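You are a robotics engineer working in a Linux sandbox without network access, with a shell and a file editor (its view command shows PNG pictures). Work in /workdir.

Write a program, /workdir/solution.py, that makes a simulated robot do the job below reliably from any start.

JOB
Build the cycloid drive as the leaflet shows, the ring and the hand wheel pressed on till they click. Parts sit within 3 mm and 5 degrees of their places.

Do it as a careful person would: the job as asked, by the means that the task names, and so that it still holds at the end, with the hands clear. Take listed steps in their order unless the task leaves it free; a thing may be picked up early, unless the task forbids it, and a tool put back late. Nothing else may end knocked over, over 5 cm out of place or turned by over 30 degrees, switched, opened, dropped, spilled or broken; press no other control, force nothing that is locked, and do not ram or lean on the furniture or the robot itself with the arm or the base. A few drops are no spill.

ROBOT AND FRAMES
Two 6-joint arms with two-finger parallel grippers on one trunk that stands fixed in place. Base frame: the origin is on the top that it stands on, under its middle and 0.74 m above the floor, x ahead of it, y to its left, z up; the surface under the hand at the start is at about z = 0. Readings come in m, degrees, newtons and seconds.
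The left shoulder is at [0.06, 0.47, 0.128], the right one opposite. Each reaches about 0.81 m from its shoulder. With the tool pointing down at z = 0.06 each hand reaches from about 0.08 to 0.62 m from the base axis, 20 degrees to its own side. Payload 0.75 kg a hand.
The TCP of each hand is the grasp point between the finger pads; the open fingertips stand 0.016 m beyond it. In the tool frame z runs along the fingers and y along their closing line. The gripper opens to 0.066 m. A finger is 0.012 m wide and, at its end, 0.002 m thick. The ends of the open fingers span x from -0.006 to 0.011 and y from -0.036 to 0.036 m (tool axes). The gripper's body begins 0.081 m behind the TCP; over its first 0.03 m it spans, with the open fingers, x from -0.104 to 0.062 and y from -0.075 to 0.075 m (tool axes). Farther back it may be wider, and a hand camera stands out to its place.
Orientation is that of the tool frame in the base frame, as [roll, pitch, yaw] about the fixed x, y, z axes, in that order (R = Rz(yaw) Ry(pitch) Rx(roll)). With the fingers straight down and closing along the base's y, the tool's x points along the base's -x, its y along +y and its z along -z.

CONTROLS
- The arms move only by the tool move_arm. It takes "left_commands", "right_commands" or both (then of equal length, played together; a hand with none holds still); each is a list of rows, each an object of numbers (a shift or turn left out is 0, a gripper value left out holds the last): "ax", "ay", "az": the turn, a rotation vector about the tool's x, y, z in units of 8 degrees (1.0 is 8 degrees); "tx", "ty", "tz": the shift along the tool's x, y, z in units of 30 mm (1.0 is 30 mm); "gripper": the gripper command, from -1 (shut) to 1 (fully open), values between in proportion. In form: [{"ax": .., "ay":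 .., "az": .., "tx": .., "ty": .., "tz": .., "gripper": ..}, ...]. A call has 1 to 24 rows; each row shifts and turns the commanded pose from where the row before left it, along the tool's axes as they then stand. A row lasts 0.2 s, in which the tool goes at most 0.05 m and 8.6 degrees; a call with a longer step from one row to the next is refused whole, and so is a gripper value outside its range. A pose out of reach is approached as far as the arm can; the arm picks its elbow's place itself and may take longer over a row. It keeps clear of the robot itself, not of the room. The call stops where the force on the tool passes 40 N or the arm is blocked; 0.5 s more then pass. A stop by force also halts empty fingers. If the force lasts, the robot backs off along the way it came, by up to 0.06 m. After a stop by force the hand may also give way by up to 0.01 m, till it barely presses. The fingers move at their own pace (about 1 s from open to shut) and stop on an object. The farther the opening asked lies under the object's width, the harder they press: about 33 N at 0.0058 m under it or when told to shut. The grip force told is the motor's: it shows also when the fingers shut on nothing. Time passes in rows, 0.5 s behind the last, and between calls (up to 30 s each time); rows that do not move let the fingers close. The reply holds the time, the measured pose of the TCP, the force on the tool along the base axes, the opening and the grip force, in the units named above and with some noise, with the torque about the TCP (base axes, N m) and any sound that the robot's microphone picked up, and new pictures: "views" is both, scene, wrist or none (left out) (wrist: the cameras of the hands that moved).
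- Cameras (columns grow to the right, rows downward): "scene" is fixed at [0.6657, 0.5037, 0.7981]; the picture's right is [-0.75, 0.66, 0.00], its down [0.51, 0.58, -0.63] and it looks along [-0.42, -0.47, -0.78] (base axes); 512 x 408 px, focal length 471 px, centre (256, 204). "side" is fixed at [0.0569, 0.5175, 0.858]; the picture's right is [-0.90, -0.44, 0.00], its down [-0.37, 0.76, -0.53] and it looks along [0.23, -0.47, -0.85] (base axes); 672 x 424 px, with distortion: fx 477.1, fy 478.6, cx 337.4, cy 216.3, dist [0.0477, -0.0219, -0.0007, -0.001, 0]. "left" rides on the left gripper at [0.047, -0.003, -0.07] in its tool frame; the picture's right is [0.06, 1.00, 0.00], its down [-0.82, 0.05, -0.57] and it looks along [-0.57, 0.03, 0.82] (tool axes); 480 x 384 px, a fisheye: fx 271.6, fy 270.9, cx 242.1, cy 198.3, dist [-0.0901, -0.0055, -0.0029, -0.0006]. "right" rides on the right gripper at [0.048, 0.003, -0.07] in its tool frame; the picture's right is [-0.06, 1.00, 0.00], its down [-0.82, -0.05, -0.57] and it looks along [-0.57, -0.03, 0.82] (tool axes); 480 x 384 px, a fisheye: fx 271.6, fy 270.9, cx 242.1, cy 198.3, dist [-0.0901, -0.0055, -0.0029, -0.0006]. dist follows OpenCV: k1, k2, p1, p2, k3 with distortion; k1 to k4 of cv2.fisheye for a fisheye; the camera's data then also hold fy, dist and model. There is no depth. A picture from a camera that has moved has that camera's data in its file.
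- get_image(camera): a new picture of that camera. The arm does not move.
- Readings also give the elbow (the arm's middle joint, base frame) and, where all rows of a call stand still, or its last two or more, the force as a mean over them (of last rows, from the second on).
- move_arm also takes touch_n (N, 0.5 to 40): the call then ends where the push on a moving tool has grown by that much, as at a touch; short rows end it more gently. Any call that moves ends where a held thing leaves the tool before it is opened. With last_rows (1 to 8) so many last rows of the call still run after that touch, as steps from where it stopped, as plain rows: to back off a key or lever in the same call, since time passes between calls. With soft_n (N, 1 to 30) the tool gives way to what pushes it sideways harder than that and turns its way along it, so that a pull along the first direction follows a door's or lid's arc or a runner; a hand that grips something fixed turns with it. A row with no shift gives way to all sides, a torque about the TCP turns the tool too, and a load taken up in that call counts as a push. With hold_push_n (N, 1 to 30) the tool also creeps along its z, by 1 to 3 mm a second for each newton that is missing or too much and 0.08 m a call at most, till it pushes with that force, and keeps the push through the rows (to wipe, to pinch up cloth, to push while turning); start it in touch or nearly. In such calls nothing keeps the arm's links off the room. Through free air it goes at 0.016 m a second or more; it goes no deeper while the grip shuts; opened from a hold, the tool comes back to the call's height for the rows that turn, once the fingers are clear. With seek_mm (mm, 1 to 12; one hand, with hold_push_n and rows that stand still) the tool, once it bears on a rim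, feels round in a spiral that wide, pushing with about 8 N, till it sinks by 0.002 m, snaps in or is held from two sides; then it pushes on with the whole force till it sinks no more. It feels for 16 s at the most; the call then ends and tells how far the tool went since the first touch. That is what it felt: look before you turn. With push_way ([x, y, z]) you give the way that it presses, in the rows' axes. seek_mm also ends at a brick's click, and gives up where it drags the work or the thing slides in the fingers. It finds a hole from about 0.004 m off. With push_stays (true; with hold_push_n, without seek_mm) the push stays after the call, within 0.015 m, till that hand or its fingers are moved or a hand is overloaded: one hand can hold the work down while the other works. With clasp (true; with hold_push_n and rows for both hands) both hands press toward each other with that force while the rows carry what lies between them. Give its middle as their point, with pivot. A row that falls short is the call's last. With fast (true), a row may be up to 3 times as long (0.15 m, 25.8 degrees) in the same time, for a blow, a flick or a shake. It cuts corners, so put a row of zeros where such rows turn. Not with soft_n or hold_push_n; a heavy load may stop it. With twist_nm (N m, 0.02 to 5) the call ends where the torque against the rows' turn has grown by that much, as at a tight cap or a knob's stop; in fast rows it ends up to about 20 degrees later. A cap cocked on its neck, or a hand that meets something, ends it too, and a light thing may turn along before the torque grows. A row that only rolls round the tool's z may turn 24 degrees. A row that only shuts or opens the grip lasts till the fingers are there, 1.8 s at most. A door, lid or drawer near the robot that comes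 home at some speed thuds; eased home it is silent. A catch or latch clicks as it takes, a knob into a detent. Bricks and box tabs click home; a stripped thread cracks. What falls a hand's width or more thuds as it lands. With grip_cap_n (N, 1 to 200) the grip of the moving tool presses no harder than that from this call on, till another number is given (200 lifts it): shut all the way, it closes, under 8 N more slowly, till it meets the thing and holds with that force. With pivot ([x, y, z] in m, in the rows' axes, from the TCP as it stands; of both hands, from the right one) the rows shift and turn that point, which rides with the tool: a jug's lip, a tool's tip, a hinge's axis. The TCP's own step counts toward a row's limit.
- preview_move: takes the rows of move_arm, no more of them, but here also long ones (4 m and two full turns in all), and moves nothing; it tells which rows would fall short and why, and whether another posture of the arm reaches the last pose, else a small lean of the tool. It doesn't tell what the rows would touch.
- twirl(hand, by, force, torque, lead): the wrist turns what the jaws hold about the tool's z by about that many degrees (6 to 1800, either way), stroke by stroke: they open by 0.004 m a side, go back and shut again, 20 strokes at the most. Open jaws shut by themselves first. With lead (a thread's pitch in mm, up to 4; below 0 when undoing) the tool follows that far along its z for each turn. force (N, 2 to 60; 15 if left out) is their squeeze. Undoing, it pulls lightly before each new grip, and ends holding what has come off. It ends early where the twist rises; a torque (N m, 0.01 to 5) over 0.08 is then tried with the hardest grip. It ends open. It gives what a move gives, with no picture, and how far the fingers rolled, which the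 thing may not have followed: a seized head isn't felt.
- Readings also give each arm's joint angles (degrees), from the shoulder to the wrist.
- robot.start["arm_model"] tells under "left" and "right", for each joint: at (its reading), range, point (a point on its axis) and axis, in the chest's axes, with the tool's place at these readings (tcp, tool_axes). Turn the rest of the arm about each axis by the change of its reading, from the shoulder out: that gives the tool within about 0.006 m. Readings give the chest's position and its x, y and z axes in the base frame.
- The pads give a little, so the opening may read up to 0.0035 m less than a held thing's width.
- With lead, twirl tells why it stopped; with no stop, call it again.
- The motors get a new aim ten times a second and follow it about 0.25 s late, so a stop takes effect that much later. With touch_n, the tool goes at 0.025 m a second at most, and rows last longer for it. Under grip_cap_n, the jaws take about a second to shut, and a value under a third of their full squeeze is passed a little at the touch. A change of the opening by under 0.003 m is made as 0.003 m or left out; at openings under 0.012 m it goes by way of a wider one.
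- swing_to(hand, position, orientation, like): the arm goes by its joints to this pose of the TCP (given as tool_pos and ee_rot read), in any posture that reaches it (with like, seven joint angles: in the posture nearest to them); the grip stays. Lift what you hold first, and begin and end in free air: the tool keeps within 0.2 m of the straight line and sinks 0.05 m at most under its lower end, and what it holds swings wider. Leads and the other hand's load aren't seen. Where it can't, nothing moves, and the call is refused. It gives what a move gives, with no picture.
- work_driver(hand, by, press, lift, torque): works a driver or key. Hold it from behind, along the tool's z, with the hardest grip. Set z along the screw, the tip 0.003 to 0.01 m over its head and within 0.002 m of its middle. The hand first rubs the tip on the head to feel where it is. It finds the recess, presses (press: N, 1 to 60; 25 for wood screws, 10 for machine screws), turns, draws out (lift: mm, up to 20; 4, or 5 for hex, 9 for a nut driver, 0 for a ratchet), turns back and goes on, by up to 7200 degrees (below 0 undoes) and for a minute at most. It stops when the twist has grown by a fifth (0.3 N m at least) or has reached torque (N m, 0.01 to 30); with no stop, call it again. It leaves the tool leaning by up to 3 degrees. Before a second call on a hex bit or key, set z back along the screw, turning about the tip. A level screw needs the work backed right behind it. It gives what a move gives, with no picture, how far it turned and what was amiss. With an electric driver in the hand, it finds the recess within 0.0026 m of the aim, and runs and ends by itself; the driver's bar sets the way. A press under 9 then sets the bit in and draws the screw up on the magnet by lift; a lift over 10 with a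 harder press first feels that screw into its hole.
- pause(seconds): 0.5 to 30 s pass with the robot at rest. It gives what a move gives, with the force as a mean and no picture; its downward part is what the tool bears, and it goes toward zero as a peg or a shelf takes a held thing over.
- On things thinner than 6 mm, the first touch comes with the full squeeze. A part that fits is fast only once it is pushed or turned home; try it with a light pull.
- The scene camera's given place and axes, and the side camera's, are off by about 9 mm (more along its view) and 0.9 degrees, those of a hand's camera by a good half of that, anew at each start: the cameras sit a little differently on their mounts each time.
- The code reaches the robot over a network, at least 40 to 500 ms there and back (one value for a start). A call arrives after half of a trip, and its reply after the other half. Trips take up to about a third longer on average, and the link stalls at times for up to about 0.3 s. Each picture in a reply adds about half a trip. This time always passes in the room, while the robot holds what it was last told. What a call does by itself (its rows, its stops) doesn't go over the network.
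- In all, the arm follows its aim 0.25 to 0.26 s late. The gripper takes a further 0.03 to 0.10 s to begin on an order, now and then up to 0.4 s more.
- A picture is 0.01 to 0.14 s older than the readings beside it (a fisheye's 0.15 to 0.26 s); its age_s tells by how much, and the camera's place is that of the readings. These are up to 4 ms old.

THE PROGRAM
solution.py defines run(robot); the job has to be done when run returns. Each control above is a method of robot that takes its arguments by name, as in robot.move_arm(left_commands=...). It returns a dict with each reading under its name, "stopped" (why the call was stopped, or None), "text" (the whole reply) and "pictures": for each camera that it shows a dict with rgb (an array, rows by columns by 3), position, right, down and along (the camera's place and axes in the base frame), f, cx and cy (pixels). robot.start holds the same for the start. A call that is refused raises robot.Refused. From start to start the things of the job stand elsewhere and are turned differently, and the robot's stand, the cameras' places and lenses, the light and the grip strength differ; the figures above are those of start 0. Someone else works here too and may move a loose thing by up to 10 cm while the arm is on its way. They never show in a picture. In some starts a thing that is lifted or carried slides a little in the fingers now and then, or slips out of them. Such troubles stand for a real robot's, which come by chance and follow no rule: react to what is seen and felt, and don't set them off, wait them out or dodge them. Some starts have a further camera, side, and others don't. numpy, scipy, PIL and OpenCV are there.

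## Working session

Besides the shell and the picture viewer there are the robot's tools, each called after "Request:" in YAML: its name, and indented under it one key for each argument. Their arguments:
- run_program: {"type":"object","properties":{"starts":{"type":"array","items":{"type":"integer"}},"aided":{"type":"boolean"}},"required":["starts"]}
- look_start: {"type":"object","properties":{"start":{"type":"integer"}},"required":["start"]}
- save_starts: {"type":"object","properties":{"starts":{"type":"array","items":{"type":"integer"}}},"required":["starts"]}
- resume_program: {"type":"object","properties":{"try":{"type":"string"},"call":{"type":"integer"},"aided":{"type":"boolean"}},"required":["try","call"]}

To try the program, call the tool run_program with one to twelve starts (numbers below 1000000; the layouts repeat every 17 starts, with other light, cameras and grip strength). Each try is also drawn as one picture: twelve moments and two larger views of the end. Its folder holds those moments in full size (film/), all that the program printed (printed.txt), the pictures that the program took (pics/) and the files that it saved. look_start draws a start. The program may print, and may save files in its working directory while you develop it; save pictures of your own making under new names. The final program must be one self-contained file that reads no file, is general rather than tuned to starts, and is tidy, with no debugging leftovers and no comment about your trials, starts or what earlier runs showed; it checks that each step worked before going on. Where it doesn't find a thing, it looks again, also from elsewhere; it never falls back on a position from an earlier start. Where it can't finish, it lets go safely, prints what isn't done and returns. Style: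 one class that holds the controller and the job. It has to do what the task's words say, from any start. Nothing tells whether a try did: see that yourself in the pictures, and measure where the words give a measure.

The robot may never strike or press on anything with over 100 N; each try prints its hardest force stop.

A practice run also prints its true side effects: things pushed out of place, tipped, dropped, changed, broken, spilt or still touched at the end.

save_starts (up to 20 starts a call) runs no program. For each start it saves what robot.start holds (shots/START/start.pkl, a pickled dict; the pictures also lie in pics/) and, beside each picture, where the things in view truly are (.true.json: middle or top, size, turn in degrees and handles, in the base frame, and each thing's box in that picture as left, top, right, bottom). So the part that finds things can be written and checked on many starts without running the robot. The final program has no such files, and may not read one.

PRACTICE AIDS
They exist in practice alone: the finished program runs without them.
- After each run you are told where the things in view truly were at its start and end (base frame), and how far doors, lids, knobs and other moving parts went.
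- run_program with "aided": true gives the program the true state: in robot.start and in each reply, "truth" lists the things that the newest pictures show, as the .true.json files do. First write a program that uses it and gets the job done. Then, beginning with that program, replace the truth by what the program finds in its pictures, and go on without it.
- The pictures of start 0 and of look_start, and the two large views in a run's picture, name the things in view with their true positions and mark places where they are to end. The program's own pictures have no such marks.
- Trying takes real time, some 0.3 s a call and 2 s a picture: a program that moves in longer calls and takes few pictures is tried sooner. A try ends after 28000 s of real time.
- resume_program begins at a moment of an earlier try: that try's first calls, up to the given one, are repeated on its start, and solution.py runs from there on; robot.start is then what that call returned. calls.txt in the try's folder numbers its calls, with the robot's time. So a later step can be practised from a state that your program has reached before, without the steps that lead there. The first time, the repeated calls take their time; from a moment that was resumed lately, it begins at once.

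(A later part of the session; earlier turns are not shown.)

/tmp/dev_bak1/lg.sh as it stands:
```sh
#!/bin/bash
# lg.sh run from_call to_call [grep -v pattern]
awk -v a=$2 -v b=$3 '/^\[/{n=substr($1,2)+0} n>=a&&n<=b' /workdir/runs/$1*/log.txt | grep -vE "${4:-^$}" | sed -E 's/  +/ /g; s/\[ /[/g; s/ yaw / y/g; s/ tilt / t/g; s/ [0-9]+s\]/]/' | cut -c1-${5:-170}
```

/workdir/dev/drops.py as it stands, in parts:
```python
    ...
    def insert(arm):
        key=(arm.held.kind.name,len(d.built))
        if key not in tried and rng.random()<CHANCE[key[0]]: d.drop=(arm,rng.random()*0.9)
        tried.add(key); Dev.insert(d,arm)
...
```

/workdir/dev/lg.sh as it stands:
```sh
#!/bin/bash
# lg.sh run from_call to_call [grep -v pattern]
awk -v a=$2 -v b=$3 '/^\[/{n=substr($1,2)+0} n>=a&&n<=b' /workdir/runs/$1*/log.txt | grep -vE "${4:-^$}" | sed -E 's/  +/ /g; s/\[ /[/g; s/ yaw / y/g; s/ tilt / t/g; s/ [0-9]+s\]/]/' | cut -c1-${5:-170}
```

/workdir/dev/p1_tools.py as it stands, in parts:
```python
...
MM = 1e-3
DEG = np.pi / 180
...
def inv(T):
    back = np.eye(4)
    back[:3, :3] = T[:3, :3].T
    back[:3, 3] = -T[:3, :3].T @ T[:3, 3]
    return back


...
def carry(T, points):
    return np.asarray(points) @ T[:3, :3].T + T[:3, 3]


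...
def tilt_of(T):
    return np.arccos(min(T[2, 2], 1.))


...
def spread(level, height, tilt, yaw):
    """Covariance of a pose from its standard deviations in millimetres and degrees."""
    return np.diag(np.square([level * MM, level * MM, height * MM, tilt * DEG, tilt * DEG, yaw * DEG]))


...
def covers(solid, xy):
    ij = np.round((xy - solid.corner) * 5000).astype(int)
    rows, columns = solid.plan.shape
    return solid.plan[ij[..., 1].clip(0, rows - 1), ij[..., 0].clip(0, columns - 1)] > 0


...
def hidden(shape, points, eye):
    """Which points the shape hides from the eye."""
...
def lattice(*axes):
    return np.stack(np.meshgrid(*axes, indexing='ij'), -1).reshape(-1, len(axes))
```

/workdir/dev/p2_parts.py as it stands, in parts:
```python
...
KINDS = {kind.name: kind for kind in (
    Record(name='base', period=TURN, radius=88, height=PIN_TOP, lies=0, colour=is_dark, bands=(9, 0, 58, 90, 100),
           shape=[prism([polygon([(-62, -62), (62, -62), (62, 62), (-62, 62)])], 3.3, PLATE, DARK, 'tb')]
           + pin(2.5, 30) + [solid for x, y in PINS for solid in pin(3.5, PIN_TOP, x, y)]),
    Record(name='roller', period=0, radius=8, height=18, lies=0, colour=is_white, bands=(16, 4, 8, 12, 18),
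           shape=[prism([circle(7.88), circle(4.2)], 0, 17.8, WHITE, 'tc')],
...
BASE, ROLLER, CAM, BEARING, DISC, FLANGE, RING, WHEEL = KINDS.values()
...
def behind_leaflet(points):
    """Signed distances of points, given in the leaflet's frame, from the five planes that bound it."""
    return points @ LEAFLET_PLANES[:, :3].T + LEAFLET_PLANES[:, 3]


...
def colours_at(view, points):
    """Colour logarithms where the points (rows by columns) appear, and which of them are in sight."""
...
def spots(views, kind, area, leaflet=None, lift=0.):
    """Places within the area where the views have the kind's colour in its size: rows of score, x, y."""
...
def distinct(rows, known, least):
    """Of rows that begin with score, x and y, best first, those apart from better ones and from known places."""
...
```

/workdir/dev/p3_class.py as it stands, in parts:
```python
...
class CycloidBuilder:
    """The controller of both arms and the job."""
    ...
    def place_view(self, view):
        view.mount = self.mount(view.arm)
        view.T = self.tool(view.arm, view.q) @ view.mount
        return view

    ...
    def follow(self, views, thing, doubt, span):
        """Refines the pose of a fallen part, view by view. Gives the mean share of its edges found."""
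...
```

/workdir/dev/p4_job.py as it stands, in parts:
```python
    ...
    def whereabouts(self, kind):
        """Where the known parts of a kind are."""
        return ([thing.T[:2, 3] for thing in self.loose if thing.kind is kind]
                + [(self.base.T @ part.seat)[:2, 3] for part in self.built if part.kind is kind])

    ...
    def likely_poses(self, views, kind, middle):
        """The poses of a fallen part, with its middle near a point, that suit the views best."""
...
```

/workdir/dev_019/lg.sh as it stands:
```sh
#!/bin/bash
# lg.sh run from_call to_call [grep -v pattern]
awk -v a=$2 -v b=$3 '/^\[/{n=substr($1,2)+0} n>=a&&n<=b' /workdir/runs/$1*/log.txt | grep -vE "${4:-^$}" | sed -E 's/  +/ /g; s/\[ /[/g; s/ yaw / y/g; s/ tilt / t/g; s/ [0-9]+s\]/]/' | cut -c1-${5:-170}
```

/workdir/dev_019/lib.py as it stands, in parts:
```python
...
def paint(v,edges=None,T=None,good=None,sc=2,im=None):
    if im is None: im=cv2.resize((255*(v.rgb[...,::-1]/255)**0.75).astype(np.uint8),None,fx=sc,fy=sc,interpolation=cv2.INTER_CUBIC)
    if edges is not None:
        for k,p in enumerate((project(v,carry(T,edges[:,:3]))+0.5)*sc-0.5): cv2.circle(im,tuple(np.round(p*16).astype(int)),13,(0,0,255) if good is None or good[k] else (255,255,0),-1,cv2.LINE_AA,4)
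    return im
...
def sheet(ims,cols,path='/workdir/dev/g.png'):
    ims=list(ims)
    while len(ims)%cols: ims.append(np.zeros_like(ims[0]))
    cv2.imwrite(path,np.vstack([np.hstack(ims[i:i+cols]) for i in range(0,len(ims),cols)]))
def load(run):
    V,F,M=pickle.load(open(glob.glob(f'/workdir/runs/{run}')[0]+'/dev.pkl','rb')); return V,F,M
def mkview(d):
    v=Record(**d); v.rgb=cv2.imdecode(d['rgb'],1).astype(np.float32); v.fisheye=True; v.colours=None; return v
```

```bash
cd /workdir; dev/lg.sh 021_start126 745 800 'settle' 200 | head -60; echo; dev/lg.sh 021_start130 755 806 'settle' 200 | head -60
```

```text
[748] fit#139 acc base v185 0.92/285 d [-0.33 -0.01 1.22 0.12 -0.16 -0.13] [297.8 90.9 1.2] y-76.8 t0.2 TRUE [291. 90. 0.] y-77.0 t0
[748] fit#140 insp cam v185 0.80/87 d [-0.17 -0.25 0.15 -0.09 0.19 -2.42] [297.5 91.1 11.3] y-79.2 t0.1 TRUE [291. 87. 10.] y-77.0 t0
[748] INSPECT cam [-0.2 -0.2 0.2] y-2.4 t0.2
[748] DONE cam False TRUE [291. 87. 10.] y-77.0 t0 cam TRUE [291. 87. 10.] y-77.0 t0 base TRUE [291. 90. 0.] y-77.0 t0
[748] CHECKPOINT
[748] PICK bearing right cost 3.5 [347.3 -291.3 0. ] y0.0 t0.0 lean 14 to [299. 88. 11.]
[754] fit#141 acc bearing v186 1.00/104 d [-0.12 0.81 -1.14 -0.01 0.02 0. ] [346.7 -291. -1.1] y0.0 t0.0 TRUE [341. -290. 0.] y-145.0 t0
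[757] fit#142 acc bearing v187 0.91/104 d [0.03 -0.41 -0.1 -0.01 0.01 1.11] [346.8 -291.4 -0.1] y1.2 t0.0 TRUE [341. -290. 0.] y-145.0 t0
[758] lower hand push 5: [-0.17 -0.19 -5.38] F [0.4, 0.0, -0.8] 
[759] fit#143 acc bearing v188 0.88/104 d [-0.28 0.01 -0.68 -0.05 0.04 -0.63] [346.5 -291.2 -0.7] y0.6 t0.1 TRUE [341. -290. 0.] y-145.0 t0
[761] fit#144 held bearing v189 0.76/104 d [0.05 0.08 -0.62 -0.17 0.15 -0. ] [347. -291.1 -1.1] y0.0 t0.2 TRUE [341. -290. 0.] y-145.0 t0
[762] picked True 0.0307
[766] fit#145 held bearing v190 1.00/104 d [0.21 0.31 0.07 -0.01 -0.61 0. ] [300.2 87.3 69.6] y-167.0 t0.1 TRUE [294. 87. 70.] y48.0 t1
[766] fit#146 acc base v190 0.83/223 d [0.04 -0.77 0.4 0.36 0.07 0.09] [297. 90.7 0.4] y-76.7 t0.4 TRUE [291. 90. 0.] y-77.0 t0
[769] fit#147 held bearing v191 0.94/104 d [0.01 0.04 -0.13 0.09 -0.15 -0. ] [298. 89.6 53.2] y-166.7 t0.0 TRUE [292. 89. 54.] y48.0 t1
[769] fit#148 acc base v191 0.74/228 d [-0.13 0.18 0.19 0.29 0.05 -0.01] [297.1 90.8 0.2] y-76.7 t0.3 TRUE [291. 90. 0.] y-77.0 t0
[772] lower bearing push 5: [-1.2 0.01 -4.78] F [-1.3, -2.6, -2.1] 
[777] fit#149 held bearing v192 0.80/104 d [0.08 0.09 0.02 0.24 -0.61 -0. ] [297.7 87.3 23.5] y-167.0 t0.4 TRUE [292. 87. 24.] y48.0 t1
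[777] fit#150 acc base v192 0.82/207 d [-0.45 -0.09 0.3 0.04 0.08 -0.02] [296.7 91.1 0.3] y-76.7 t0.1 TRUE [291. 90. 0.] y-77.0 t0
[779] lower bearing push 5: [1.9 0.47 -2.2 ] F [-0.9, 0.2, 1.2] 
[781] lower bearing push 3: [2.89 0.18 4.1 ] F [1.7, 3.5, 5.7] 
[786] fit#151 acc base v193 0.79/271 d [0.45 0.19 0.15 0.15 0.05 0. ] [297. 90.7 0.2] y-76.7 t0.2 TRUE [291. 90. 0.] y-77.0 t0
[786] fit#152 insp bearing v193 0.96/94 d [-1.18 -2.38 2.46 0.47 -0.32 0. ] [298.4 89.9 12.6] y-166.7 t0.5 TRUE [292. 89. 9.] y45.0 t19
[786] INSPECT bearing None
[790] fit#153 acc base v194 0.84/275 d [0.25 0.29 -0.52 -0.18 -0.21 -0.02] [297.3 90.5 -0.5] y-76.7 t0.3 TRUE [291. 90. 0.] y-77.0 t0
[790] fit#154 insp bearing v194 0.28/87 d [-0.09 -1.77 2.02 0.03 -0.1 0. ] [297.8 88.9 11.6] y-166.7 t0.3 TRUE [292. 89. 9.] y45.0 t19
[790] INSPECT bearing None
[793] fit#155 acc base v195 0.89/296 d [-0.32 -0.52 0.52 0. -0.26 0.17] [296.8 90.7 0.5] y-76.6 t0.3 TRUE [291. 90. 0.] y-77.0 t0
[793] fit#156 insp bearing v195 0.57/86 d [-1.52 -2.78 2.26 0.2 -0.08 0. ] [298.4 90.4 12.8] y-166.6 t0.5 TRUE [292. 89. 9.] y45.0 t19
[793] INSPECT bearing None
[797] fit#157 acc base v196 0.91/291 d [0.16 0.69 0.93 -0.19 -0.13 -0.29] [297.5 90.7 0.9] y-76.8 t0.2 TRUE [291. 90. 0.] y-77.0 t0
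[797] fit#158 insp bearing v196 0.53/85 d [-1.62 -2.64 1.96 0.23 -0.11 -0. ] [299.2 90.3 12.8] y-166.8 t0.5 TRUE [292. 89. 9.] y45.0 t19
[797] INSPECT bearing None
[797] TROUBLE the bearing is not at its seat in ['finish', 'finish']
[800] CHECKPOINT
[800] EXAMINE bearing [297.43 90.76] from v197

[755] lower cam push 3: [0.7 0.2 0.24] F [-2.9, -3.0, 5.9] 
[760] fit#150 acc base v171 0.85/273 d [-0.23 -0.17 0.8 0.15 -0.08 -0.04] [333.3 -86.6 0.8] y-79.1 t0.2 TRUE [331. -85. 0.] y-79.0 t0
[760] fit#151 insp cam v171 0.90/83 d [-0.54 -0.26 0.22 -0.14 0.4 -1.87] [333. -86.1 11. ] y-81.0 t0.3 TRUE [332. -88. 10.] y-73.0 t0
[760] INSPECT cam [-0.5 -0.3 0.2] y-1.9 t0.4
[760] DONE cam False TRUE [332. -88. 10.] y-73.0 t0 cam TRUE [332. -88. 10.] y-73.0 t0 base TRUE [331. -85. 0.] y-79.0 t0
[760] CHECKPOINT
[760] PICK bearing right cost 0.4 [164.5 -147.3 0. ] y-0.0 t0.0 lean 0 to [334. -90. 11.]
[763] fit#152 acc bearing v172 1.00/104 d [0.51 0.4 -0.54 -0.04 -0.02 0. ] [164.5 -147.4 -0.5] y0.0 t0.0 TRUE [162. -146. 0.] y-17.0 t0
[766] fit#153 acc bearing v173 1.00/104 d [-0.17 0.23 0.04 -0.02 0.01 1.65] [164.4 -147.1 0. ] y1.7 t0.0 TRUE [162. -146. 0.] y-17.0 t0
[767] lower hand push 5: [-0.55 -0.48 -5.25] F [-0.1, -0.4, -0.4] 
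[768] fit#154 acc bearing v174 1.00/104 d [0.05 -0.2 -0.18 -0.03 0.02 -0.54] [164.5 -147.5 -0.2] y1.1 t0.0 TRUE [162. -146. 0.] y-17.0 t0
[770] fit#155 held bearing v175 1.00/104 d [-0.24 -0.09 -0.16 0.21 0.36 0. ] [164.3 -147.5 -0.2] y0.0 t0.4 TRUE [162. -146. 0.] y-17.0 t0
[771] picked True 0.031
[774] fit#156 held bearing v176 1.00/104 d [-0.23 -0.06 -0.37 0.14 0.35 0. ] [334.5 -89.8 64.5] y-9.3 t0.2 TRUE [333. -88. 65.] y-26.0 t1
[774] fit#157 acc base v176 0.84/214 d [0.02 0.01 0.45 0.08 -0.01 0.03] [333.4 -86.6 0.5] y-79.1 t0.1 TRUE [331. -85. 0.] y-79.0 t0
[776] fit#158 held bearing v177 0.97/104 d [-0.04 -0.05 -0.16 -0.16 -0.02 0. ] [333.7 -89.2 56.6] y-9.1 t0.2 TRUE [332. -87. 57.] y-26.0 t1
[776] fit#159 acc base v177 0.84/214 d [0.06 -0.01 0.43 0.09 0.02 0. ] [333.4 -86.7 0.4] y-79.1 t0.1 TRUE [331. -85. 0.] y-79.0 t0
[779] lower bearing push 5: [0.29 0.13 -4.75] F [-1.0, -1.2, -1.3] 
[782] fit#160 held bearing v178 0.74/104 d [-0.18 -0.01 -0.13 -0.04 0.59 -0. ] [334.7 -89.8 23.4] y-8.9 t0.3 TRUE [333. -88. 24.] y-26.0 t1
[782] fit#161 acc base v178 0.74/191 d [-0.06 0.11 0.45 0.02 -0.11 -0.03] [333.5 -86.5 0.4] y-79.1 t0.1 TRUE [331. -85. 0.] y-79.0 t0
[786] lower bearing push 5: [2.07 -0.85 -2.4 ] F [2.4, 2.0, 7.3] 
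[788] lower bearing push 3: [2.89 -1.46 6.02] F [0.3, -2.8, 9.0] 
[793] fit#162 acc base v179 0.86/274 d [-0.09 -0.11 0.51 0.12 -0.04 0. ] [333.3 -86.5 0.5] y-79.1 t0.1 TRUE [331. -85. 0.] y-79.0 t0
[793] fit#163 insp bearing v179 0.80/85 d [1.4 2.39 2.1 -0.48 0.71 -0. ] [335.7 -87.8 12.6] y-9.1 t0.8 TRUE [334. -87. 10.] y-27.0 t21
[793] INSPECT bearing None
[796] fit#164 acc base v180 0.95/288 d [0.15 -0.3 0.57 -0.19 -0.11 0.03] [333.1 -86.7 0.6] y-79.1 t0.2 TRUE [331. -85. 0.] y-79.0 t0
[796] fit#165 insp bearing v180 0.50/84 d [2.22 2.37 1.5 -0.42 0.35 0. ] [336.3 -88.1 12.1] y-9.1 t0.8 TRUE [334. -87. 10.] y-27.0 t21
[796] INSPECT bearing None
[799] fit#166 acc base v181 0.86/293 d [-0.12 0.23 0.2 0.14 0.03 0.13] [333.3 -86.5 0.2] y-78.9 t0.1 TRUE [331. -85. 0.] y-79.0 t0
[799] fit#167 insp bearing v181 0.91/94 d [2.03 2.27 1.11 -0.29 0.19 -0. ] [336.3 -88. 11.3] y-8.9 t0.2 TRUE [334. -87. 10.] y-27.0 t21
[799] INSPECT bearing None
[803] fit#168 acc base v182 0.87/292 d [0.12 0.39 0.21 -0.08 0.16 -0.13] [333.7 -86.6 0.2] y-79.1 t0.2 TRUE [331. -85. 0.] y-79.0 t0
[803] fit#169 insp bearing v182 0.96/96 d [2.22 2.13 1.07 -0.39 0.08 -0. ] [336.9 -88.3 11.3] y-9.1 t0.3 TRUE [334. -87. 10.] y-27.0 t21
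[803] INSPECT bearing None
[803] TROUBLE the bearing is not at its seat in ['finish', 'finish']
[806] CHECKPOINT
[806] EXAMINE bearing [333.67 -86.55] from v183
```

```bash
cd /workdir; dev/lg.sh 021_start132 803 853 'xx' 200 | head -50; dev/lg.sh 021_start132 1187 1330 'settle|fit#' 200 | head -40
```

```text
[803] DROP ring row 1 of 18
[805] TROUBLE the ring is not held as it should be in ['add_part', 'insert', 'insert', 'watch']
[809] CHECKPOINT
[809] EXAMINE ring [328.31 16.38] from v190
[819] fit#214 acc base v190 0.81/289 d [-0.4 0.61 0.54 0.03 0.1 0.18] [329. 16.7 0.5] y-95.3 t0.1 TRUE [323. 16. 0.] y-95.0 t0
[819] fit#215 acc base v191 0.85/295 d [0.35 0.08 0.82 -0.04 0.17 0.02] [329. 16.3 0.8] y-95.3 t0.2 TRUE [323. 16. 0.] y-95.0 t0
[819] fit#216 acc base v192 0.82/302 d [0.09 -0.26 0.26 -0.03 0.23 -0.13] [328.7 16.4 0.3] y-95.4 t0.2 TRUE [323. 16. 0.] y-95.0 t0
[819] EXAMINED ('[333.3 175.9 23.1] y9.3 t13.4', array([0.17, -0.16, 0.97])) cpu 11 []
[819] PICK ring left cost 0.7 [333.3 175.9 23.1] y9.3 t13.4 lean 10 to [333. 176. 23.]
[823] settle True 1 [0.32 -0.03 -1.12] [0.17 -0.24 0.07]
[824] fit#217 fall ring v193 0.36/361 d [1.85 1.34 -5.29 -1.55 -9.11 0.37] [334.1 178.4 17.9] y8.1 t9.1 TRUE [328. 178. 9.] y-94.0 t0
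[825] picked False 0.0276
[825] EXAMINE ring [328.71 16.49] from v194
[835] fit#218 acc base v194 0.83/290 d [-0.19 0.1 0.64 -0. 0.16 0.04] [328.8 16.7 0.6] y-95.4 t0.2 TRUE [323. 16. 0.] y-95.0 t0
[835] fit#219 acc base v195 0.87/295 d [0.36 0.29 0.88 0.02 0.2 0.08] [329.1 16.3 0.9] y-95.3 t0.2 TRUE [323. 16. 0.] y-95.0 t0
[835] fit#220 acc base v196 0.79/302 d [-0.05 -0.06 0.01 -0.02 0.2 -0.1 ] [328.9 16.5 0. ] y-95.4 t0.2 TRUE [323. 16. 0.] y-95.0 t0
[835] EXAMINED ('[332.7 175.4 23.3] y10.1 t11.7', array([0.11, -0.17, 0.98])) cpu 11 []
[835] PICK ring left cost 0.7 [332.7 175.4 23.3] y10.1 t11.7 lean 5 to [333. 175. 23.]
[839] settle True 1 [0.27 -0.24 0.64] [-0.07 0.2 -0.37]
[840] fit#221 fall ring v197 0.22/355 d [-0.54 0.13 -0.92 -2.59 0.31 0.65] [332.1 175.5 22.5] y10.8 t9.5 TRUE [328. 178. 9.] y-94.0 t0
[841] picked False 0.0276
[841] EXAMINE ring [328.87 16.53] from v198
[851] fit#222 acc base v198 0.81/289 d [-0.41 -0.25 0.49 -0.04 0.1 0.09] [328.7 17. 0.5] y-95.3 t0.1 TRUE [323. 16. 0.] y-95.0 t0
[851] fit#223 acc base v199 0.86/295 d [0.41 0.17 0.71 -0.07 0.13 0.04] [328.8 16.5 0.7] y-95.3 t0.1 TRUE [323. 16. 0.] y-95.0 t0
[851] fit#224 acc base v200 0.84/301 d [0.47 0.19 0.4 -0.01 0.25 -0.12] [328.9 16.2 0.4] y-95.4 t0.3 TRUE [323. 16. 0.] y-95.0 t0
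[851] EXAMINED ('[333.8 176.3 22.6] y9.6 t13.9', array([0.17, -0.17, 0.97])) cpu 11 []
[851] PICK ring left cost 0.8 [333.8 176.3 22.6] y9.6 t13.9 lean 10 to [334. 176. 23.]
[1187] EXAMINED ('[332.1 174.9 22.9] y9.9 t11.5', array([0.13, -0.16, 0.98])) cpu 12 []
[1187] PICK ring left cost 0.8 [332.1 174.9 22.9] y9.9 t11.5 lean 10 to [332. 175. 23.]
[1193] picked False 0.0276
[1193] EXAMINE ring [328.69 16.51] from v286
[1203] EXAMINED None cpu 11 []
[1247] EXAMINE ring [331.57 179. ] from v303
[1261] EXAMINED ('[334.5 178.2 9.5] y8.3 t0.3', array([-0., 0., 1.])) cpu 10 [([0.328, 0.178, 0.012], 0)]
[1261] PICK ring left cost 0.0 [334.5 178.2 9. ] y8.3 t0.0 lean 0 to [329. 16. 28.]
[1271] lower hand push 5: [-0.17 -0.03 -4.28] F [-0.4, 1.3, -0.1] 
[1277] picked True 0.0167
[1284] lower ring push 5: [0.91 0.27 0.08] F [0.0, 1.6, 4.9] 
[1285] lower ring push 8: [0.98 0.1 0.15] F [-1.3, 3.4, 8.2] 
[1289] lower ring push 5: [0.5 -0.83 0.45] F [-0.9, 1.0, 9.0] 
[1290] lower ring push 8: [0.31 -0.46 0.15] F [-1.1, 2.9, 7.6] 
[1295] lower ring push 5: [0.51 -0.08 -0.35] F [-1.3, 3.6, 4.6] 
[1296] lower ring push 8: [0.53 -0.07 -0.43] F [-1.8, 4.2, 10.4] 
[1306] lower ring push 5: [1.47 -0.25 1.2 ] F [0.2, 0.0, 6.5] 
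[1307] lower ring push 8: [2.15 -0.23 1.23] F [-0.6, -0.3, 7.8] 
[1316] lower ring push 5: [1.34 -0.32 0.47] F [-0.7, 0.2, 6.9] 
[1317] lower ring push 8: [1.32 -0.47 0.67] F [-2.1, 3.0, 7.0] 
[1323] lower ring push 5: [2.58 -0.05 0.82] F [0.7, -2.0, 6.0] 
[1324] lower ring push 8: [3.28 0.07 1.04] F [-0.2, 0.0, 9.3] 
```

```bash
cd /workdir; cat > dev/exam_test.py <<'EOF'
import sys,pickle,glob,time,os
os.environ['OMP_NUM_THREADS']='1'; os.environ['OPENBLAS_NUM_THREADS']='1'
sys.path.insert(0,'/workdir/dev')
src=''.join(open(f).read() for f in sorted(glob.glob('/workdir/dev/p[0-9]_*.py')))
exec(src); cv2.setNumThreads(1)
np.set_printoptions(precision=2,suppress=True,linewidth=170)
NAMES={'drive base':'base','roller':'roller','eccentric cam':'cam','cam bearing':'bearing','lobed disc':'disc','output flange':'flange','pin ring':'ring','hand wheel':'wheel'}
def cases(pattern='021*'):
    out=[]
    for d in sorted(glob.glob('/workdir/runs/'+pattern)):
        if not os.path.exists(d+'/exams.pkl'): continue
        E=pickle.load(open(d+'/exams.pkl','rb')); V=pickle.load(open(d+'/dev.pkl','rb'))[0]; seen={}
        for i,e in enumerate(E):
            if 'last' not in e or e['last']==e['first']: continue
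            vs=V[e['first']:e['last']]
            tr={tuple(t['centre']):t for v in vs for t in v['truth'] if NAMES.get(t['name'])==e['kind']}
            key=(e['kind'],tuple(np.round(e['place']/0.02)),tuple(sorted(tuple(np.round(np.array(c)/0.01)) for c in tr)))
            seen[key]=seen.get(key,0)+1
            if seen[key]<=2 and not any(c[2]>0.08 for c in tr): out.append(dict(run=d[-12:],i=i,e=e,views=vs,truth=list(tr.values())))
    return out
def setup(c):
    s=CycloidBuilder.__new__(CycloidBuilder); vars(s).update(pickle.loads(c['e']['state']))
    for t in [s.base]+s.loose+s.rests+s.built+[a.held for a in s.arms if a.held]: t.kind=KINDS[t.kind]
    views=[]
    for d in c['views']:
        v=Record(**d); v.rgb=cv2.imdecode(d['rgb'],1).astype(np.float32); v.fisheye=True; v.colours=None; v.arm=[a for a in s.arms if a.name==v.hand][0]; views.append(s.place_view(v))
    return s,views,KINDS[c['e']['kind']],c['e']['place']
def missing(s,c,kind):
    ts=list(c['truth'])
    for w in s.whereabouts(kind):
        if ts:
            j=min(range(len(ts)),key=lambda j:np.linalg.norm(np.array(ts[j]['centre'][:2])-w))
            if np.linalg.norm(np.array(ts[j]['centre'][:2])-w)<0.012: ts.pop(j)
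    return ts
def verdict(s,c,kind,T):
    mid=carry(T,np.array([0,0,kind.height*MM/2]))
    for t in missing(s,c,kind):
        d=mid-t['centre']; tt=min(t['tilt'],180-t['tilt']) if kind in (ROLLER,BEARING,DISC,RING) else t['tilt']; ft=tilt_of(T)/DEG
        if kind is ROLLER: ft=min(ft,180-ft)
        if np.hypot(*d[:2])<0.016: return ('RIGHT' if abs(d[2])<0.005 and abs(tt-ft)<12 else 'near dz%.0f dt%.0f'%(d[2]*1e3,ft-tt))
    return 'false'
EOF
cat > dev/t7.py <<'EOF'
exec(open('/workdir/dev/exam_test.py').read())
def bulk(kind):
    r=kind.radius; step=max(r/7,1.8)
    P=lattice(np.arange(-r,r+1,step),np.arange(-r,r+1,step),np.arange(1,kind.height,2.5))*MM
    return P[np.any([covers(s,P[:,:2])&(P[:,2]<s.top)&(P[:,2]>s.foot) for s in kind.shape],0)]
def checks(s,views,thing):
    kind=thing.kind; P=carry(thing.T,bulk(kind))
    asm=[(BASE,s.base.T)]+[(p.kind,s.base.T@p.seat) for p in s.built]
    over=P[:,2]<0
    for k,T in asm:
        Q=carry(inv(T),P); over|=np.any([covers(x,Q[:,:2])&(Q[:,2]<x.top)&(Q[:,2]>x.foot) for x in k.shape],0)
    cols=[]
    for v in views:
        c,seen=colours_at(v,P[None]); seen=seen[0]; alike=np.zeros(len(P),bool); other=alike.copy()
        for k,T in asm:
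            Q,e=carry(inv(T),P),carry(inv(T),v.T[:3,3])
            seen&=~hidden(k.shape,Q,e); b=hidden(k.shape,Q,2*Q-e)
            if k.colour is kind.colour: alike|=b
            elif k is not BASE: other|=b
        seen&=~alike|other
        cols.append((kind.colour(*c)[0][seen].mean() if seen.any() else 0,seen.mean()))
    return over.mean(),P[:,2].min()*1e3,behind_leaflet(carry(inv(s.leaflet),P)).max(1).min()*1e3,cols
def work(c):
    s,views,kind,place=setup(c); out=['== %s #%d %s %s true %s'%(c['run'],c['i'],kind.name,place*1e3,[(t['centre'],t['tilt']) for t in missing(s,c,kind)])]
    rows = [np.r_[row, lift] for lift in np.arange(-9, 46, 9) * MM for row in spots(views, kind, place + [[-0.075], [0.075]], s.leaflet, lift)]
    res=[]
    for sc, x, y, lift in distinct(rows, s.whereabouts(kind), 0.011)[:3]:
        middle = np.array([x, y, max(lift + (kind.bands[0] - min(kind.height / 2, 6)) * MM, 5 * MM)])
        for T in s.likely_poses(views, kind, middle):
            thing = Record(kind=kind, place='fallen', T=T, foot=0.)
            s.follow(views, thing, spread(3, 3, 10, 10), 7)
            share = s.follow(views, thing, spread(1.5, 1.5, 4, 4), 3)
            if share>0.5: res.append(dict(share=share,T=thing.T,verdict=verdict(s,c,kind,thing.T),checks=checks(s,views,thing),spot=(sc,x,y,lift),off=np.linalg.norm(thing.T[:2,3]-place)))
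    return out[0],res
if __name__=='__main__':
    from multiprocessing import Pool
    C=cases(); print(len(C))
    R=Pool(int(os.cpu_count())).map(work,C,1); pickle.dump(R,open('/workdir/dev/t7.pkl','wb'))
EOF
nproc; time python3 dev/t7.py
```

```text
2
73
real	5m53.397s
user	11m28.120s
sys	0m1.003s
```

```bash
cd /workdir; cat > dev/t8.py <<'EOF'
exec(open('/workdir/dev/exam_test.py').read())
for head,res in pickle.load(open('dev/t7.pkl','rb')):
    if not res and head.endswith('[]'): continue
    print(head[:130].replace('021_start','').replace('  ',' '))
    shown=set()
    for r in sorted(res,key=lambda r:-r['share']):
        k=r['verdict'][:4]
        if k in shown: continue
        shown.add(k); o,z,l,cols=r['checks']
        print('    %-16s sh %.2f ov %.2f z %.0f lf %.0f off %.0f'%(r['verdict'],r['share'],o,z,min(l,99),r['off']*1e3),' '.join('%.2f/%.1f'%c for c in cols))
EOF
python3 dev/t8.py
```

```text
== 125 #0 roller [238.33 17.71] true [([0.383, 0.186, 0.024], 0)]
    false            sh 0.60 ov 0.00 z 36 lf 99 off 104 0.00/0.0 0.61/1.0 0.70/0.2
== 125 #1 roller [238.44 17.29] true [([0.383, 0.186, 0.024], 0)]
    false            sh 0.65 ov 0.00 z 36 lf 99 off 128 0.00/0.0 0.58/1.0 0.00/0.0
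== 125 #2 roller [238.26 17.09] true [([0.383, 0.186, 0.024], 0), ([0.148, -0.13, 0.009], 0)]
    false            sh 0.62 ov 0.00 z 39 lf 99 off 103 0.00/0.0 0.56/1.0 0.81/0.2
== 125 #3 roller [238.13 17.32] true [([0.383, 0.186, 0.024], 0), ([0.148, -0.13, 0.009], 0)]
== 125 #4 roller [ 143.5 -129.5] true [([0.383, 0.186, 0.024], 0), ([0.148, -0.13, 0.009], 0)]
    RIGHT            sh 0.90 ov 0.14 z -1 lf 99 off 1 0.64/1.0 0.83/1.0 0.92/1.0
    near dz-2 dt12   sh 0.85 ov 0.08 z -2 lf 99 off 5 0.88/1.0 0.63/1.0 0.87/1.0
    false            sh 0.78 ov 0.49 z 16 lf 99 off 127 0.23/0.0 0.00/0.0 0.21/0.0
== 125 #6 roller [394. 203.5] true [([0.383, 0.186, 0.024], 0)]
    RIGHT            sh 0.87 ov 0.00 z 17 lf 89 off 22 0.22/1.0 0.82/1.0 0.67/1.0
    near dz4 dt28    sh 0.60 ov 0.00 z 17 lf 92 off 30 0.23/1.0 0.50/1.0 0.41/1.0
== 125 #7 roller [238.09 16.86] true [([0.358, 0.069, 0.008], 90)]
== 125 #8 roller [352.  71.5] true [([0.358, 0.069, 0.008], 90)]
    RIGHT            sh 0.83 ov 0.06 z -2 lf 99 off 8 0.70/1.0 0.98/1.0 0.93/1.0
    near dz-1 dt-16  sh 0.76 ov 0.05 z -2 lf 98 off 7 0.72/1.0 0.98/1.0 0.94/1.0
== 125 #9 roller [238.54 16.92] true [([0.1, -0.13, 0.008], 90)]
== 125 #10 roller [ 94. -123.5] true [([0.1, -0.13, 0.008], 90)]
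    RIGHT            sh 0.97 ov 0.00 z 4 lf 99 off 11 0.85/1.0 0.95/1.0 0.96/1.0
== 125 #11 disc [238.33 17.2 ] true [([0.239, 0.017, 0.015], 0)]
    RIGHT            sh 0.87 ov 0.01 z 11 lf 99 off 4 0.84/0.9 0.96/1.0 0.95/1.0
== 125 #12 flange [238.31 16.84] true [([0.341, -0.374, 0.014], 0)]
== 125 #13 flange [ 328.5 -370.5] true [([0.341, -0.374, 0.014], 0)]
    RIGHT            sh 0.93 ov 0.00 z 10 lf 99 off 1 0.87/1.0 0.97/1.0
== 125 #14 flange [238.37 17.05] true [([0.249, 0.016, 0.033], 5)]
    RIGHT            sh 0.76 ov 0.03 z 28 lf 99 off 1 0.76/0.9 0.89/0.9 0.88/0.9
== 125 #15 ring [238.11 17.29] true [([0.39, 0.131, 0.012], 0)]
    RIGHT            sh 0.88 ov 0.00 z 11 lf 38 off 187 0.99/0.7 0.00/0.0 1.00/1.0
== 125 #16 wheel [238.61 17.34] true [([0.229, -0.135, 0.009], 0)]
    false            sh 0.92 ov 0.72 z -20 lf 99 off 65 0.00/0.0 0.00/0.0 0.00/0.0
== 125 #17 wheel [238.18 17.12] true [([0.229, -0.135, 0.009], 0)]
    false            sh 0.84 ov 0.74 z -21 lf 99 off 82 0.09/0.0 0.00/0.0 0.00/0.0
== 126 #0 roller [297.69 90.94] true [([-0.064, 0.373, 0.008], 90)]
== 126 #1 roller [-57.5 376. ] true [([-0.064, 0.373, 0.008], 90)]
    RIGHT            sh 1.00 ov 0.00 z 3 lf 99 off 8 1.00/1.0
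    near dz-11 dt-6  sh 0.83 ov 0.67 z -11 lf 99 off 11 1.00/1.0
    false            sh 0.71 ov 0.63 z -10 lf 99 off 47 0.95/1.0
== 126 #2 roller [298.02 90.66] true [([0.477, 0.087, 0.009], 180)]
== 126 #3 roller [ 505. -212.] true [([0.477, 0.087, 0.009], 180)]
== 126 #4 roller [488.5 86.5] true [([0.477, 0.087, 0.009], 180)]
    false            sh 0.54 ov 0.00 z 53 lf -5 off 66 0.96/1.0 0.18/0.1 0.99/0.9
== 126 #5 roller [500.5 202. ] true [([0.477, 0.087, 0.009], 180)]
== 126 #6 roller [ 505. -176.] true [([0.477, 0.087, 0.009], 180)]
== 126 #8 roller [503.5  4. ] true [([0.477, 0.087, 0.009], 180)]
    RIGHT            sh 0.80 ov 0.02 z -0 lf 7 off 87 0.23/0.9 0.89/1.0 0.41/0.9
    near dz0 dt14    sh 0.78 ov 0.01 z -0 lf 7 off 88 0.26/0.8 0.85/1.0 0.45/0.9
== 126 #9 cam [297.86 90.94] true [([0.236, -0.049, 0.018], 64)]
== 126 #10 cam [243.5 -50.5] true [([0.236, -0.049, 0.018], 64)]
    RIGHT            sh 0.86 ov 0.00 z -1 lf 99 off 21 0.98/1.0 0.98/1.0 0.98/1.0
    near dz-2 dt-16  sh 0.80 ov 0.11 z -6 lf 99 off 20 0.97/1.0 0.99/1.0 0.99/1.0
== 126 #11 bearing [297.43 90.76] true [([0.292, 0.089, 0.022], 19)]
    RIGHT            sh 0.98 ov 0.05 z 10 lf 99 off 3 0.34/0.8 0.59/0.8 0.60/0.8
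    near dz-3 dt30   sh 0.79 ov 0.25 z 5 lf 99 off 8 0.56/0.5 0.60/0.6 0.59/0.6
== 126 #12 flange [297.79 91.04] true [([0.197, -0.108, 0.014], 0)]
== 126 #13 flange [ 198. -103.5] true [([0.197, -0.108, 0.014], 0)]
    RIGHT            sh 0.93 ov 0.00 z 9 lf 99 off 7 0.88/1.0 0.98/1.0 0.99/1.0
== 126 #14 ring [298.02 91.45] true [([0.414, 0.255, 0.012], 0)]
    RIGHT            sh 0.82 ov 0.00 z 10 lf 35 off 205 0.99/0.5 1.00/0.0 1.00/1.0
    near dz11 dt12   sh 0.51 ov 0.00 z 10 lf 44 off 198 0.70/0.5 1.00/0.0 0.81/1.0
== 127 #0 flange [198.13 107.36] true [([0.04, -0.118, 0.014], 180)]
== 127 #1 flange [ 48. -112.5] true [([0.04, -0.118, 0.014], 180)]
    near dz-0 dt-179 sh 0.63 ov 0.00 z 11 lf 99 off 7 0.85/1.0 0.91/1.0 0.91/1.0
== 127 #2 flange [197.84 107.47] true [([0.04, -0.118, 0.014], 180)]
== 127 #3 flange [ 49.5 -117. ] true [([0.04, -0.118, 0.014], 180)]
    near dz-0 dt-179 sh 0.61 ov 0.00 z 11 lf 99 off 5 0.85/1.0 0.91/1.0 0.90/1.0
== 127 #5 flange [ 42. -108.] true [([0.04, -0.118, 0.014], 180)]
== 127 #11 flange [ 40.5 -108. ] true [([0.04, -0.118, 0.014], 180)]
    near dz-10 dt-175 sh 0.58 ov 0.03 z -1 lf 99 off 11 0.82/1.0 0.92/1.0 0.92/1.0
== 128 #0 roller [200.15 -43.24] true [([0.226, 0.072, 0.008], 90)]
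== 128 #1 roller [229. 73.] true [([0.226, 0.072, 0.008], 90)]
    RIGHT            sh 0.91 ov 0.00 z 3 lf 99 off 10 0.82/1.0 0.98/1.0 0.96/1.0
    near dz9 dt-6    sh 0.59 ov 0.00 z 9 lf 99 off 13 0.72/1.0 0.76/1.0 0.74/1.0
    false            sh 0.55 ov 0.00 z 25 lf 99 off 104 0.33/1.0 0.65/1.0 0.58/1.0
== 128 #2 roller [200.32 -43.24] true [([0.214, -0.064, 0.019], 0)]
    RIGHT            sh 0.97 ov 0.00 z 12 lf 99 off 28 0.78/1.0 0.70/1.0 0.72/1.0
== 128 #3 cam [200.41 -43.45] true [([0.254, -0.153, 0.01], 90)]
    RIGHT            sh 0.88 ov 0.00 z 4 lf 99 off 128 0.94/0.5 0.96/1.0 0.97/1.0
    near dz-3 dt-13  sh 0.80 ov 0.05 z -3 lf 99 off 134 0.98/0.5 0.98/1.0 0.98/1.0
== 128 #4 disc [200.13 -43.2 ] true [([0.293, -0.217, 0.011], 10)]
== 128 #5 disc [ 290.71 -221.57] true [([0.293, -0.217, 0.011], 10)]
    RIGHT            sh 0.86 ov 0.00 z 0 lf 99 off 3 0.97/1.0 0.95/1.0 0.98/1.0
== 129 #0 roller [345.87 20.34] true [([0.279, -0.121, 0.009], 0)]
    false            sh 0.54 ov 0.00 z 11 lf 1 off 93 0.95/0.7 1.00/1.0 0.80/0.3
== 129 #1 roller [346.01 20.58] true [([0.279, -0.121, 0.009], 0)]
    false            sh 0.58 ov 0.00 z 15 lf 5 off 93 1.00/1.0 0.71/0.7 0.94/1.0
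== 129 #23 cam [344.26 17.01] true [([0.121, -0.114, 0.009], 92)]
== 129 #24 cam [ 111.5 -124. ] true [([0.121, -0.114, 0.009], 92)]
    RIGHT            sh 0.90 ov 0.00 z 1 lf 99 off 15 0.96/1.0 0.98/1.0 0.99/1.0
    near dz1 dt-70   sh 0.58 ov 0.41 z -11 lf 99 off 10 0.88/1.0 0.94/1.0 0.94/1.0
== 129 #25 cam [343.97 17.37] true [([0.108, 0.082, 0.01], 91)]
== 129 #26 cam [108.5 72.5] true [([0.108, 0.082, 0.01], 91)]
    RIGHT            sh 0.95 ov 0.05 z -3 lf 99 off 14 0.88/1.0 0.90/1.0 0.98/1.0
    near dz-6 dt-17  sh 0.78 ov 0.19 z -7 lf 99 off 12 0.88/1.0 0.91/1.0 0.99/1.0
== 130 #0 roller [331.6 -86.15] true [([0.289, -0.058, 0.018], 90)]
    RIGHT            sh 0.86 ov 0.07 z 9 lf 99 off 41 0.70/1.0 0.89/1.0 0.88/1.0
    near dz2 dt-15   sh 0.82 ov 0.00 z 11 lf 99 off 42 0.79/1.0 0.97/1.0 0.93/1.0
== 130 #1 roller [333.5 -86.37] true [([0.215, 0.087, 0.008], 90)]
    false            sh 0.75 ov 0.35 z 20 lf 99 off 41 0.40/0.1 0.25/0.0 0.50/0.0
== 130 #2 roller [333.78 -86.72] true [([0.215, 0.087, 0.008], 90), ([0.378, 0.134, 0.011], 91)]
    false            sh 0.79 ov 0.31 z 22 lf 99 off 41 0.05/0.2 0.20/0.0 0.26/0.0
== 130 #3 roller [333.81 -86.55] true [([0.215, 0.087, 0.008], 90), ([0.378, 0.134, 0.011], 91)]
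== 130 #4 roller [220. 88.] true [([0.215, 0.087, 0.008], 90), ([0.378, 0.134, 0.011], 91)]
    false            sh 0.89 ov 0.00 z 4 lf 99 off 88 0.28/1.0 0.39/1.0 0.42/1.0
    RIGHT            sh 0.83 ov 0.06 z -1 lf 99 off 10 0.58/1.0 0.97/1.0 0.99/1.0
    near dz12 dt-6   sh 0.72 ov 0.00 z 11 lf 99 off 13 0.59/1.0 0.73/1.0 0.75/1.0
== 130 #5 cam [333.41 -86.38] true [([0.205, 0.047, 0.021], 0)]
    false            sh 0.55 ov 0.00 z 4 lf 99 off 176 0.93/1.0 0.00/0.0 0.82/1.0
== 130 #6 cam [333.65 -86.87] true [([0.205, 0.047, 0.021], 0)]
    false            sh 0.52 ov 0.00 z 8 lf 99 off 171 0.93/1.0 0.00/0.0 0.56/1.0
== 130 #7 cam [201.5 47. ] true [([0.205, 0.047, 0.021], 0)]
    RIGHT            sh 0.98 ov 0.00 z 1 lf 99 off 5 0.94/1.0 0.97/1.0 0.95/1.0
== 130 #8 bearing [333.67 -86.55] true [([0.334, -0.087, 0.022], 21)]
    RIGHT            sh 0.96 ov 0.01 z 10 lf 99 off 4 0.45/0.8 0.71/0.9 0.69/1.0
== 130 #9 wheel [333.46 -86.33] true [([0.127, -0.199, 0.009], 180)]
    false            sh 0.93 ov 0.84 z -24 lf 99 off 76 0.00/0.0 0.00/0.0 0.00/0.0
== 130 #10 wheel [333.49 -86.59] true [([0.127, -0.199, 0.009], 180)]
    false            sh 1.00 ov 0.86 z -24 lf 99 off 77 0.00/0.0 0.00/0.0 0.00/0.0
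== 131 #0 roller [345.29 -33.96] true [([0.345, 0.088, 0.009], 0)]
== 131 #1 roller [344.5 91. ] true [([0.345, 0.088, 0.009], 0)]
    RIGHT            sh 0.83 ov 0.14 z -2 lf 81 off 2 0.31/1.0 0.67/1.0 0.64/1.0
    near dz0 dt33    sh 0.71 ov 0.03 z -2 lf 80 off 10 0.82/1.0 0.64/1.0 0.64/1.0
== 131 #2 roller [345.16 -33.71] true [([0.332, -0.005, 0.018], 90)]
    RIGHT            sh 1.00 ov 0.00 z 13 lf 99 off 30 0.95/1.0 0.90/1.0 0.60/1.0
    near dz-7 dt-3   sh 0.72 ov 0.39 z 3 lf 99 off 24 0.84/0.6 0.83/0.6 0.60/0.6
== 131 #3 bearing [345.  -33.72] true [([0.23, -0.358, 0.005], 0)]
== 131 #4 bearing [ 232.5 -355.5] true [([0.23, -0.358, 0.005], 0)]
    RIGHT            sh 1.00 ov 0.25 z -0 lf 99 off 2 0.77/1.0 0.74/1.0 0.75/1.0
    false            sh 0.69 ov 0.59 z -19 lf 96 off 110 0.99/1.0 0.96/1.0 0.97/1.0
== 131 #5 wheel [345.02 -33.48] true [([0.241, -0.067, 0.009], 0)]
    RIGHT            sh 0.95 ov 0.00 z 5 lf 99 off 109 0.92/0.4 0.93/1.0 0.91/1.0
    near dz-1 dt41   sh 0.81 ov 0.09 z -6 lf 99 off 115 0.92/0.4 0.91/1.0 0.87/1.0
    false            sh 0.80 ov 0.00 z 34 lf -2 off 141 0.77/1.0 0.85/1.0 1.00/0.2
== 132 #0 roller [328.92 16.55] true [([0.207, 0.246, 0.008], 90)]
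    false            sh 0.89 ov 0.01 z -0 lf 99 off 104 0.73/1.0 0.92/1.0 0.91/1.0
== 132 #1 roller [214. 250.] true [([0.207, 0.246, 0.008], 90)]
    RIGHT            sh 0.89 ov 0.00 z 2 lf 99 off 11 0.45/1.0 0.97/1.0 0.87/1.0
    near dz12 dt-2   sh 0.61 ov 0.00 z 12 lf 99 off 12 0.62/1.0 0.81/1.0 0.74/1.0
== 132 #2 roller [328.32 16.33] true [([0.342, 0.013, 0.018], 90)]
    RIGHT            sh 0.94 ov 0.09 z 9 lf 81 off 12 0.68/0.9 0.97/0.9 0.95/0.9
    near dz-9 dt-19  sh 0.54 ov 0.46 z -1 lf 73 off 28 0.81/0.4 0.89/0.4 0.90/0.4
== 132 #3 cam [329.37 16.58] true [([0.26, -0.056, 0.021], 0)]
    near dz-10 dt6   sh 0.59 ov 0.44 z -10 lf 99 off 101 0.00/0.0 0.98/1.0 0.00/0.0
    RIGHT            sh 0.59 ov 0.00 z 3 lf 99 off 94 0.00/0.0 0.97/1.0 0.00/0.0
== 132 #4 ring [328.31 16.38] true [([0.328, 0.178, 0.012], 0)]
    near dz14 dt12   sh 0.56 ov 0.00 z 13 lf 55 off 159 0.96/0.2 0.86/0.6 0.76/0.6
== 132 #5 ring [328.71 16.49] true [([0.328, 0.178, 0.012], 0)]
    near dz11 dt10   sh 0.60 ov 0.00 z 12 lf 54 off 160 0.97/0.2 0.89/0.6 0.82/0.6
== 132 #29 ring [331.57 179. ] true [([0.328, 0.178, 0.012], 0)]
    RIGHT            sh 0.92 ov 0.00 z 10 lf 50 off 3 0.99/1.0 0.90/1.0 0.99/1.0
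```

```bash
cd /workdir; dev/lg.sh 021_start129 872 1000 'acc base|xx' 200 | head -60; dev/lg.sh 021_start128 689 716 'acc base' 200
```

```text
[872] EXAMINED ('[119.9 -136. 9.4] y8.6 t92.2', array([-0.13, 0.99, -0.04])) cpu 27 [([0.121, -0.114, 0.009], 92)]
[872] PICK cam left cost 17.5 [119.9 -136. 9.4] y8.6 t92.2 lean 80 to [120. -136. 9.]
[880] settle True 1 [0.93 0.42 1.97] [0.17 0.05 0.13]
[881] fit#200 fall cam v207 0.85/96 d [1.08 1.65 0.88 -1.35 -1.08 -3.24] [121.5 -135. 8.4] y10.0 t93.9 TRUE [121. -114. -5.] y11.0 t92
[882] settle True 1 [0.2 -0.6 -1.52] [0.12 -0.04 0. ]
[883] lower hand push 5: [-0.01 0.44 -7.13] F [0.5, 0.5, -0.6] 
[887] settle True 4 [-0.05 0.49 1.42] [-0.11 -0.03 -0.22]
[888] fit#201 fall cam v208 0.84/101 d [-0.73 1.33 -0.16 0.87 0.5 -2.71] [121.5 -135.2 6.9] y9.7 t92.9 TRUE [121. -114. -5.] y11.0 t92
[890] fit#202 held cam v209 0.80/50 d [-0.52 -0.13 -0.27 -0.37 1.45 -0.47] [120.8 -135.5 6.7] y8.0 t92.5 TRUE [121. -114. -5.] y9.0 t92
[891] picked True 0.0106
[891] SETDOWN cam
[892] fit#203 held cam v210 0.82/50 d [-0.08 0.05 -0.01 0.01 0.04 -0.43] [120.4 -136.7 54.4] y8.1 t92.6 TRUE [121. -115. 43.] y10.0 t92
[895] settle True 1 [0.58 -0.31 -0.32] [-0.06 -0.49 0.06]
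[897] lower cam push 4: [1.26 0.02 -0.72] F [-0.5, -1.0, 3.8] 
 TEXT 902 taken
[902] SET [120.3 78.8 0. ] y-13.1 t0.0 TRUE [108. 82. -4.] y-153.0 t91
[902] PICK cam left cost 0.0 [120.3 78.8 0. ] y-13.1 t0.0 lean 0 to [344. 17. 10.]
[915] picked False 0.0655
[915] EXAMINE cam [343.97 17.37] from v215
[925] EXAMINED None cpu 1 []
[969] EXAMINE cam [108.5 72.5] from v232
[980] EXAMINED ('[118.2 62.4 10.4] y-128.1 t95.4', array([-0.46, 0.88, -0.09])) cpu 28 [([0.108, 0.082, 0.01], 91)]
[980] PICK cam left cost 10.3 [118.2 62.4 10.4] y-128.1 t95.4 lean 60 to [118. 62. 10.]
[984] settle True 1 [-0.16 0.06 -0.29] [-0.06 0.08 0.18]
[985] fit#207 fall cam v235 0.67/92 d [-0.16 -1.85 -0.11 1. 2.26 -0.11] [119.9 63.1 10.2] y-119.4 t97.8 TRUE [108. 82. -4.] y-153.0 t91
[986] settle True 1 [0.51 0.85 -0.56] [0.07 0.52 0.32]
[987] lower hand push 5: [-0.89 -0.45 -6.02] F [0.2, 0.0, -0.9] 
[989] settle True 2 [0.05 0.31 -0.15] [0.05 -0.09 -0.11]
[990] fit#208 fall cam v236 0.70/89 d [-0.35 -0.71 0.02 0.69 2.65 -0.32] [120.6 63.5 10.4] y-110.4 t100.5 TRUE [108. 82. -4.] y-153.0 t91
[992] fit#209 held cam v237 0.76/41 d [-0.45 -0.36 -0.4 -0.5 0.87 -0.33] [120.2 65. 0.3] y-174.5 t85.3 TRUE [108. 82. -3.] y-152.0 t91
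[993] picked True 0.0108
[993] SETDOWN cam
[994] fit#210 held cam v238 0.88/41 d [0.02 -0.29 -0.34 -0.25 0.33 -0.27] [120.2 65.6 44. ] y-174.5 t85.4 TRUE [108. 84. 41.] y-151.0 t90
[994] TROUBLE there is no place to put the cam down in ['find_missing', 'set_down', 'set_down']
[996] SETDOWN cam
[997] fit#211 held cam v239 0.95/39 d [-0.84 -0.16 -0.72 -0.12 1.49 -0.23] [120.3 66.3 94. ] y-177.3 t84.7 TRUE [109. 84. 91.] y-151.0 t90
[997] TROUBLE there is no place to put the cam down in ['free_hands', 'free_hands', 'set_down', 'set_down']
[999] SETDOWN cam
[1000] fit#212 held cam v240 0.88/41 d [0.08 -0.21 0.79 -0.3 -0.93 -0.09] [121.9 65.3 141.1] y-173.7 t85.5 TRUE [110. 86. 139.] y-150.0 t90
[1000] TROUBLE there is no place to put the cam down in ['free_hands', 'free_hands', 'set_down', 'set_down']
[689] EXAMINED ('[293.6 -221.5 5.3] y6.7 t9.6', array([-0.08, 0.15, 0.99])) cpu 9 [([0.293, -0.217, 0.011], 10)]
[689] PICK disc right cost 0.1 [293.6 -221.5 5.3] y6.7 t9.6 lean 0 to [294. -222. 5.]
[694] settle True 1 [-0.11 0.97 0.22] [0.26 0.1 -0.09]
[695] fit#155 fall disc v173 0.96/483 d [-0.12 0.15 0.98 0.03 -0.11 0.09] [293.4 -221.2 6.3] y6.8 t9.6 TRUE [293. -217. -1.] y-53.0 t10
[698] settle True 3 [-0.21 -0.49 0.59] [-0.05 0.25 -0.03]
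[699] lower hand push 5: [1.12 0.36 -5.02] F [-0.3, -0.4, -0.4] 
[700] settle True 1 [0.12 -0.12 0.46] [0.07 0.09 -0.08]
[701] fit#156 fall disc v174 0.92/438 d [0.17 -0.15 0.1 -0.27 0.11 -0.28] [293.6 -221.4 6.4] y6.5 t9.8 TRUE [293. -217. -1.] y-53.0 t10
[703] fit#157 held disc v175 0.91/413 d [0.03 0.22 0.11 0.52 0.22 0.01] [293.6 -221.1 6.5] y6.4 t9.2 TRUE [294. -217. 0.] y-53.0 t9
[704] picked True 0.0428
[704] SETDOWN disc
[705] fit#158 held disc v176 0.92/414 d [-0. 0.08 -0.02 0.16 -0.12 -0.01] [293.8 -221.6 48.9] y6.5 t9.3 TRUE [294. -218. 43.] y-53.0 t9
[708] settle True 1 [0.87 0.73 0.4 ] [-0.11 -0.29 -0.17]
[710] lower disc push 4: [1.19 -0.11 1.18] F [-0.4, -0.2, 6.0] 
 TEXT 715 taken
[715] SET [340.8 -99.1 0. ] y6.6 t0.0 TRUE [340. -96. 47.] y-53.0 t1
[715] PICK disc right cost 0.4 [340.8 -99.1 0. ] y6.6 t0.0 lean 0 to [201. -46. 10.]
```

```bash
cd /workdir; python3 - <<'EOF'
import sys; sys.path.insert(0,'dev')
from lib import *
V,F,M=load('021_start128')
print([(v['call'],v['hand'],v['gap']) for v in V[174:184]])
sheet([cv2.rotate(paint(mkview(V[i]),sc=1),cv2.ROTATE_180) for i in (175,176,177,178)],2)
EOF
sed -n '710,716p' runs/021_start128/calls.txt | cut -c1-200; grep -l . runs/01[6-9]*/log.txt | xargs grep -c "SETDOWN disc\|lower disc push 4" | grep -v ':0'
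```

```text
[(701, 'right', 0.0508), (703, 'right', 0.043), (705, 'right', 0.0428), (719, 'right', 0.0583), (722, 'right', 0.0583), (725, 'right', 0.0585), (729, 'right', 0.0585), (732, 'right', 0.0585), (735, 'right', 0.0585), (739, 'right', 0.0585)]
710 1373.7 s move_arm
711 1375.2 s move_arm
712 1376.3 s move_arm
713 1378.8 s move_arm
714 1384.5 s move_arm
715 1384.7 s get_image
716 1390.3 s move_arm
runs/019_start102/log.txt:1
```

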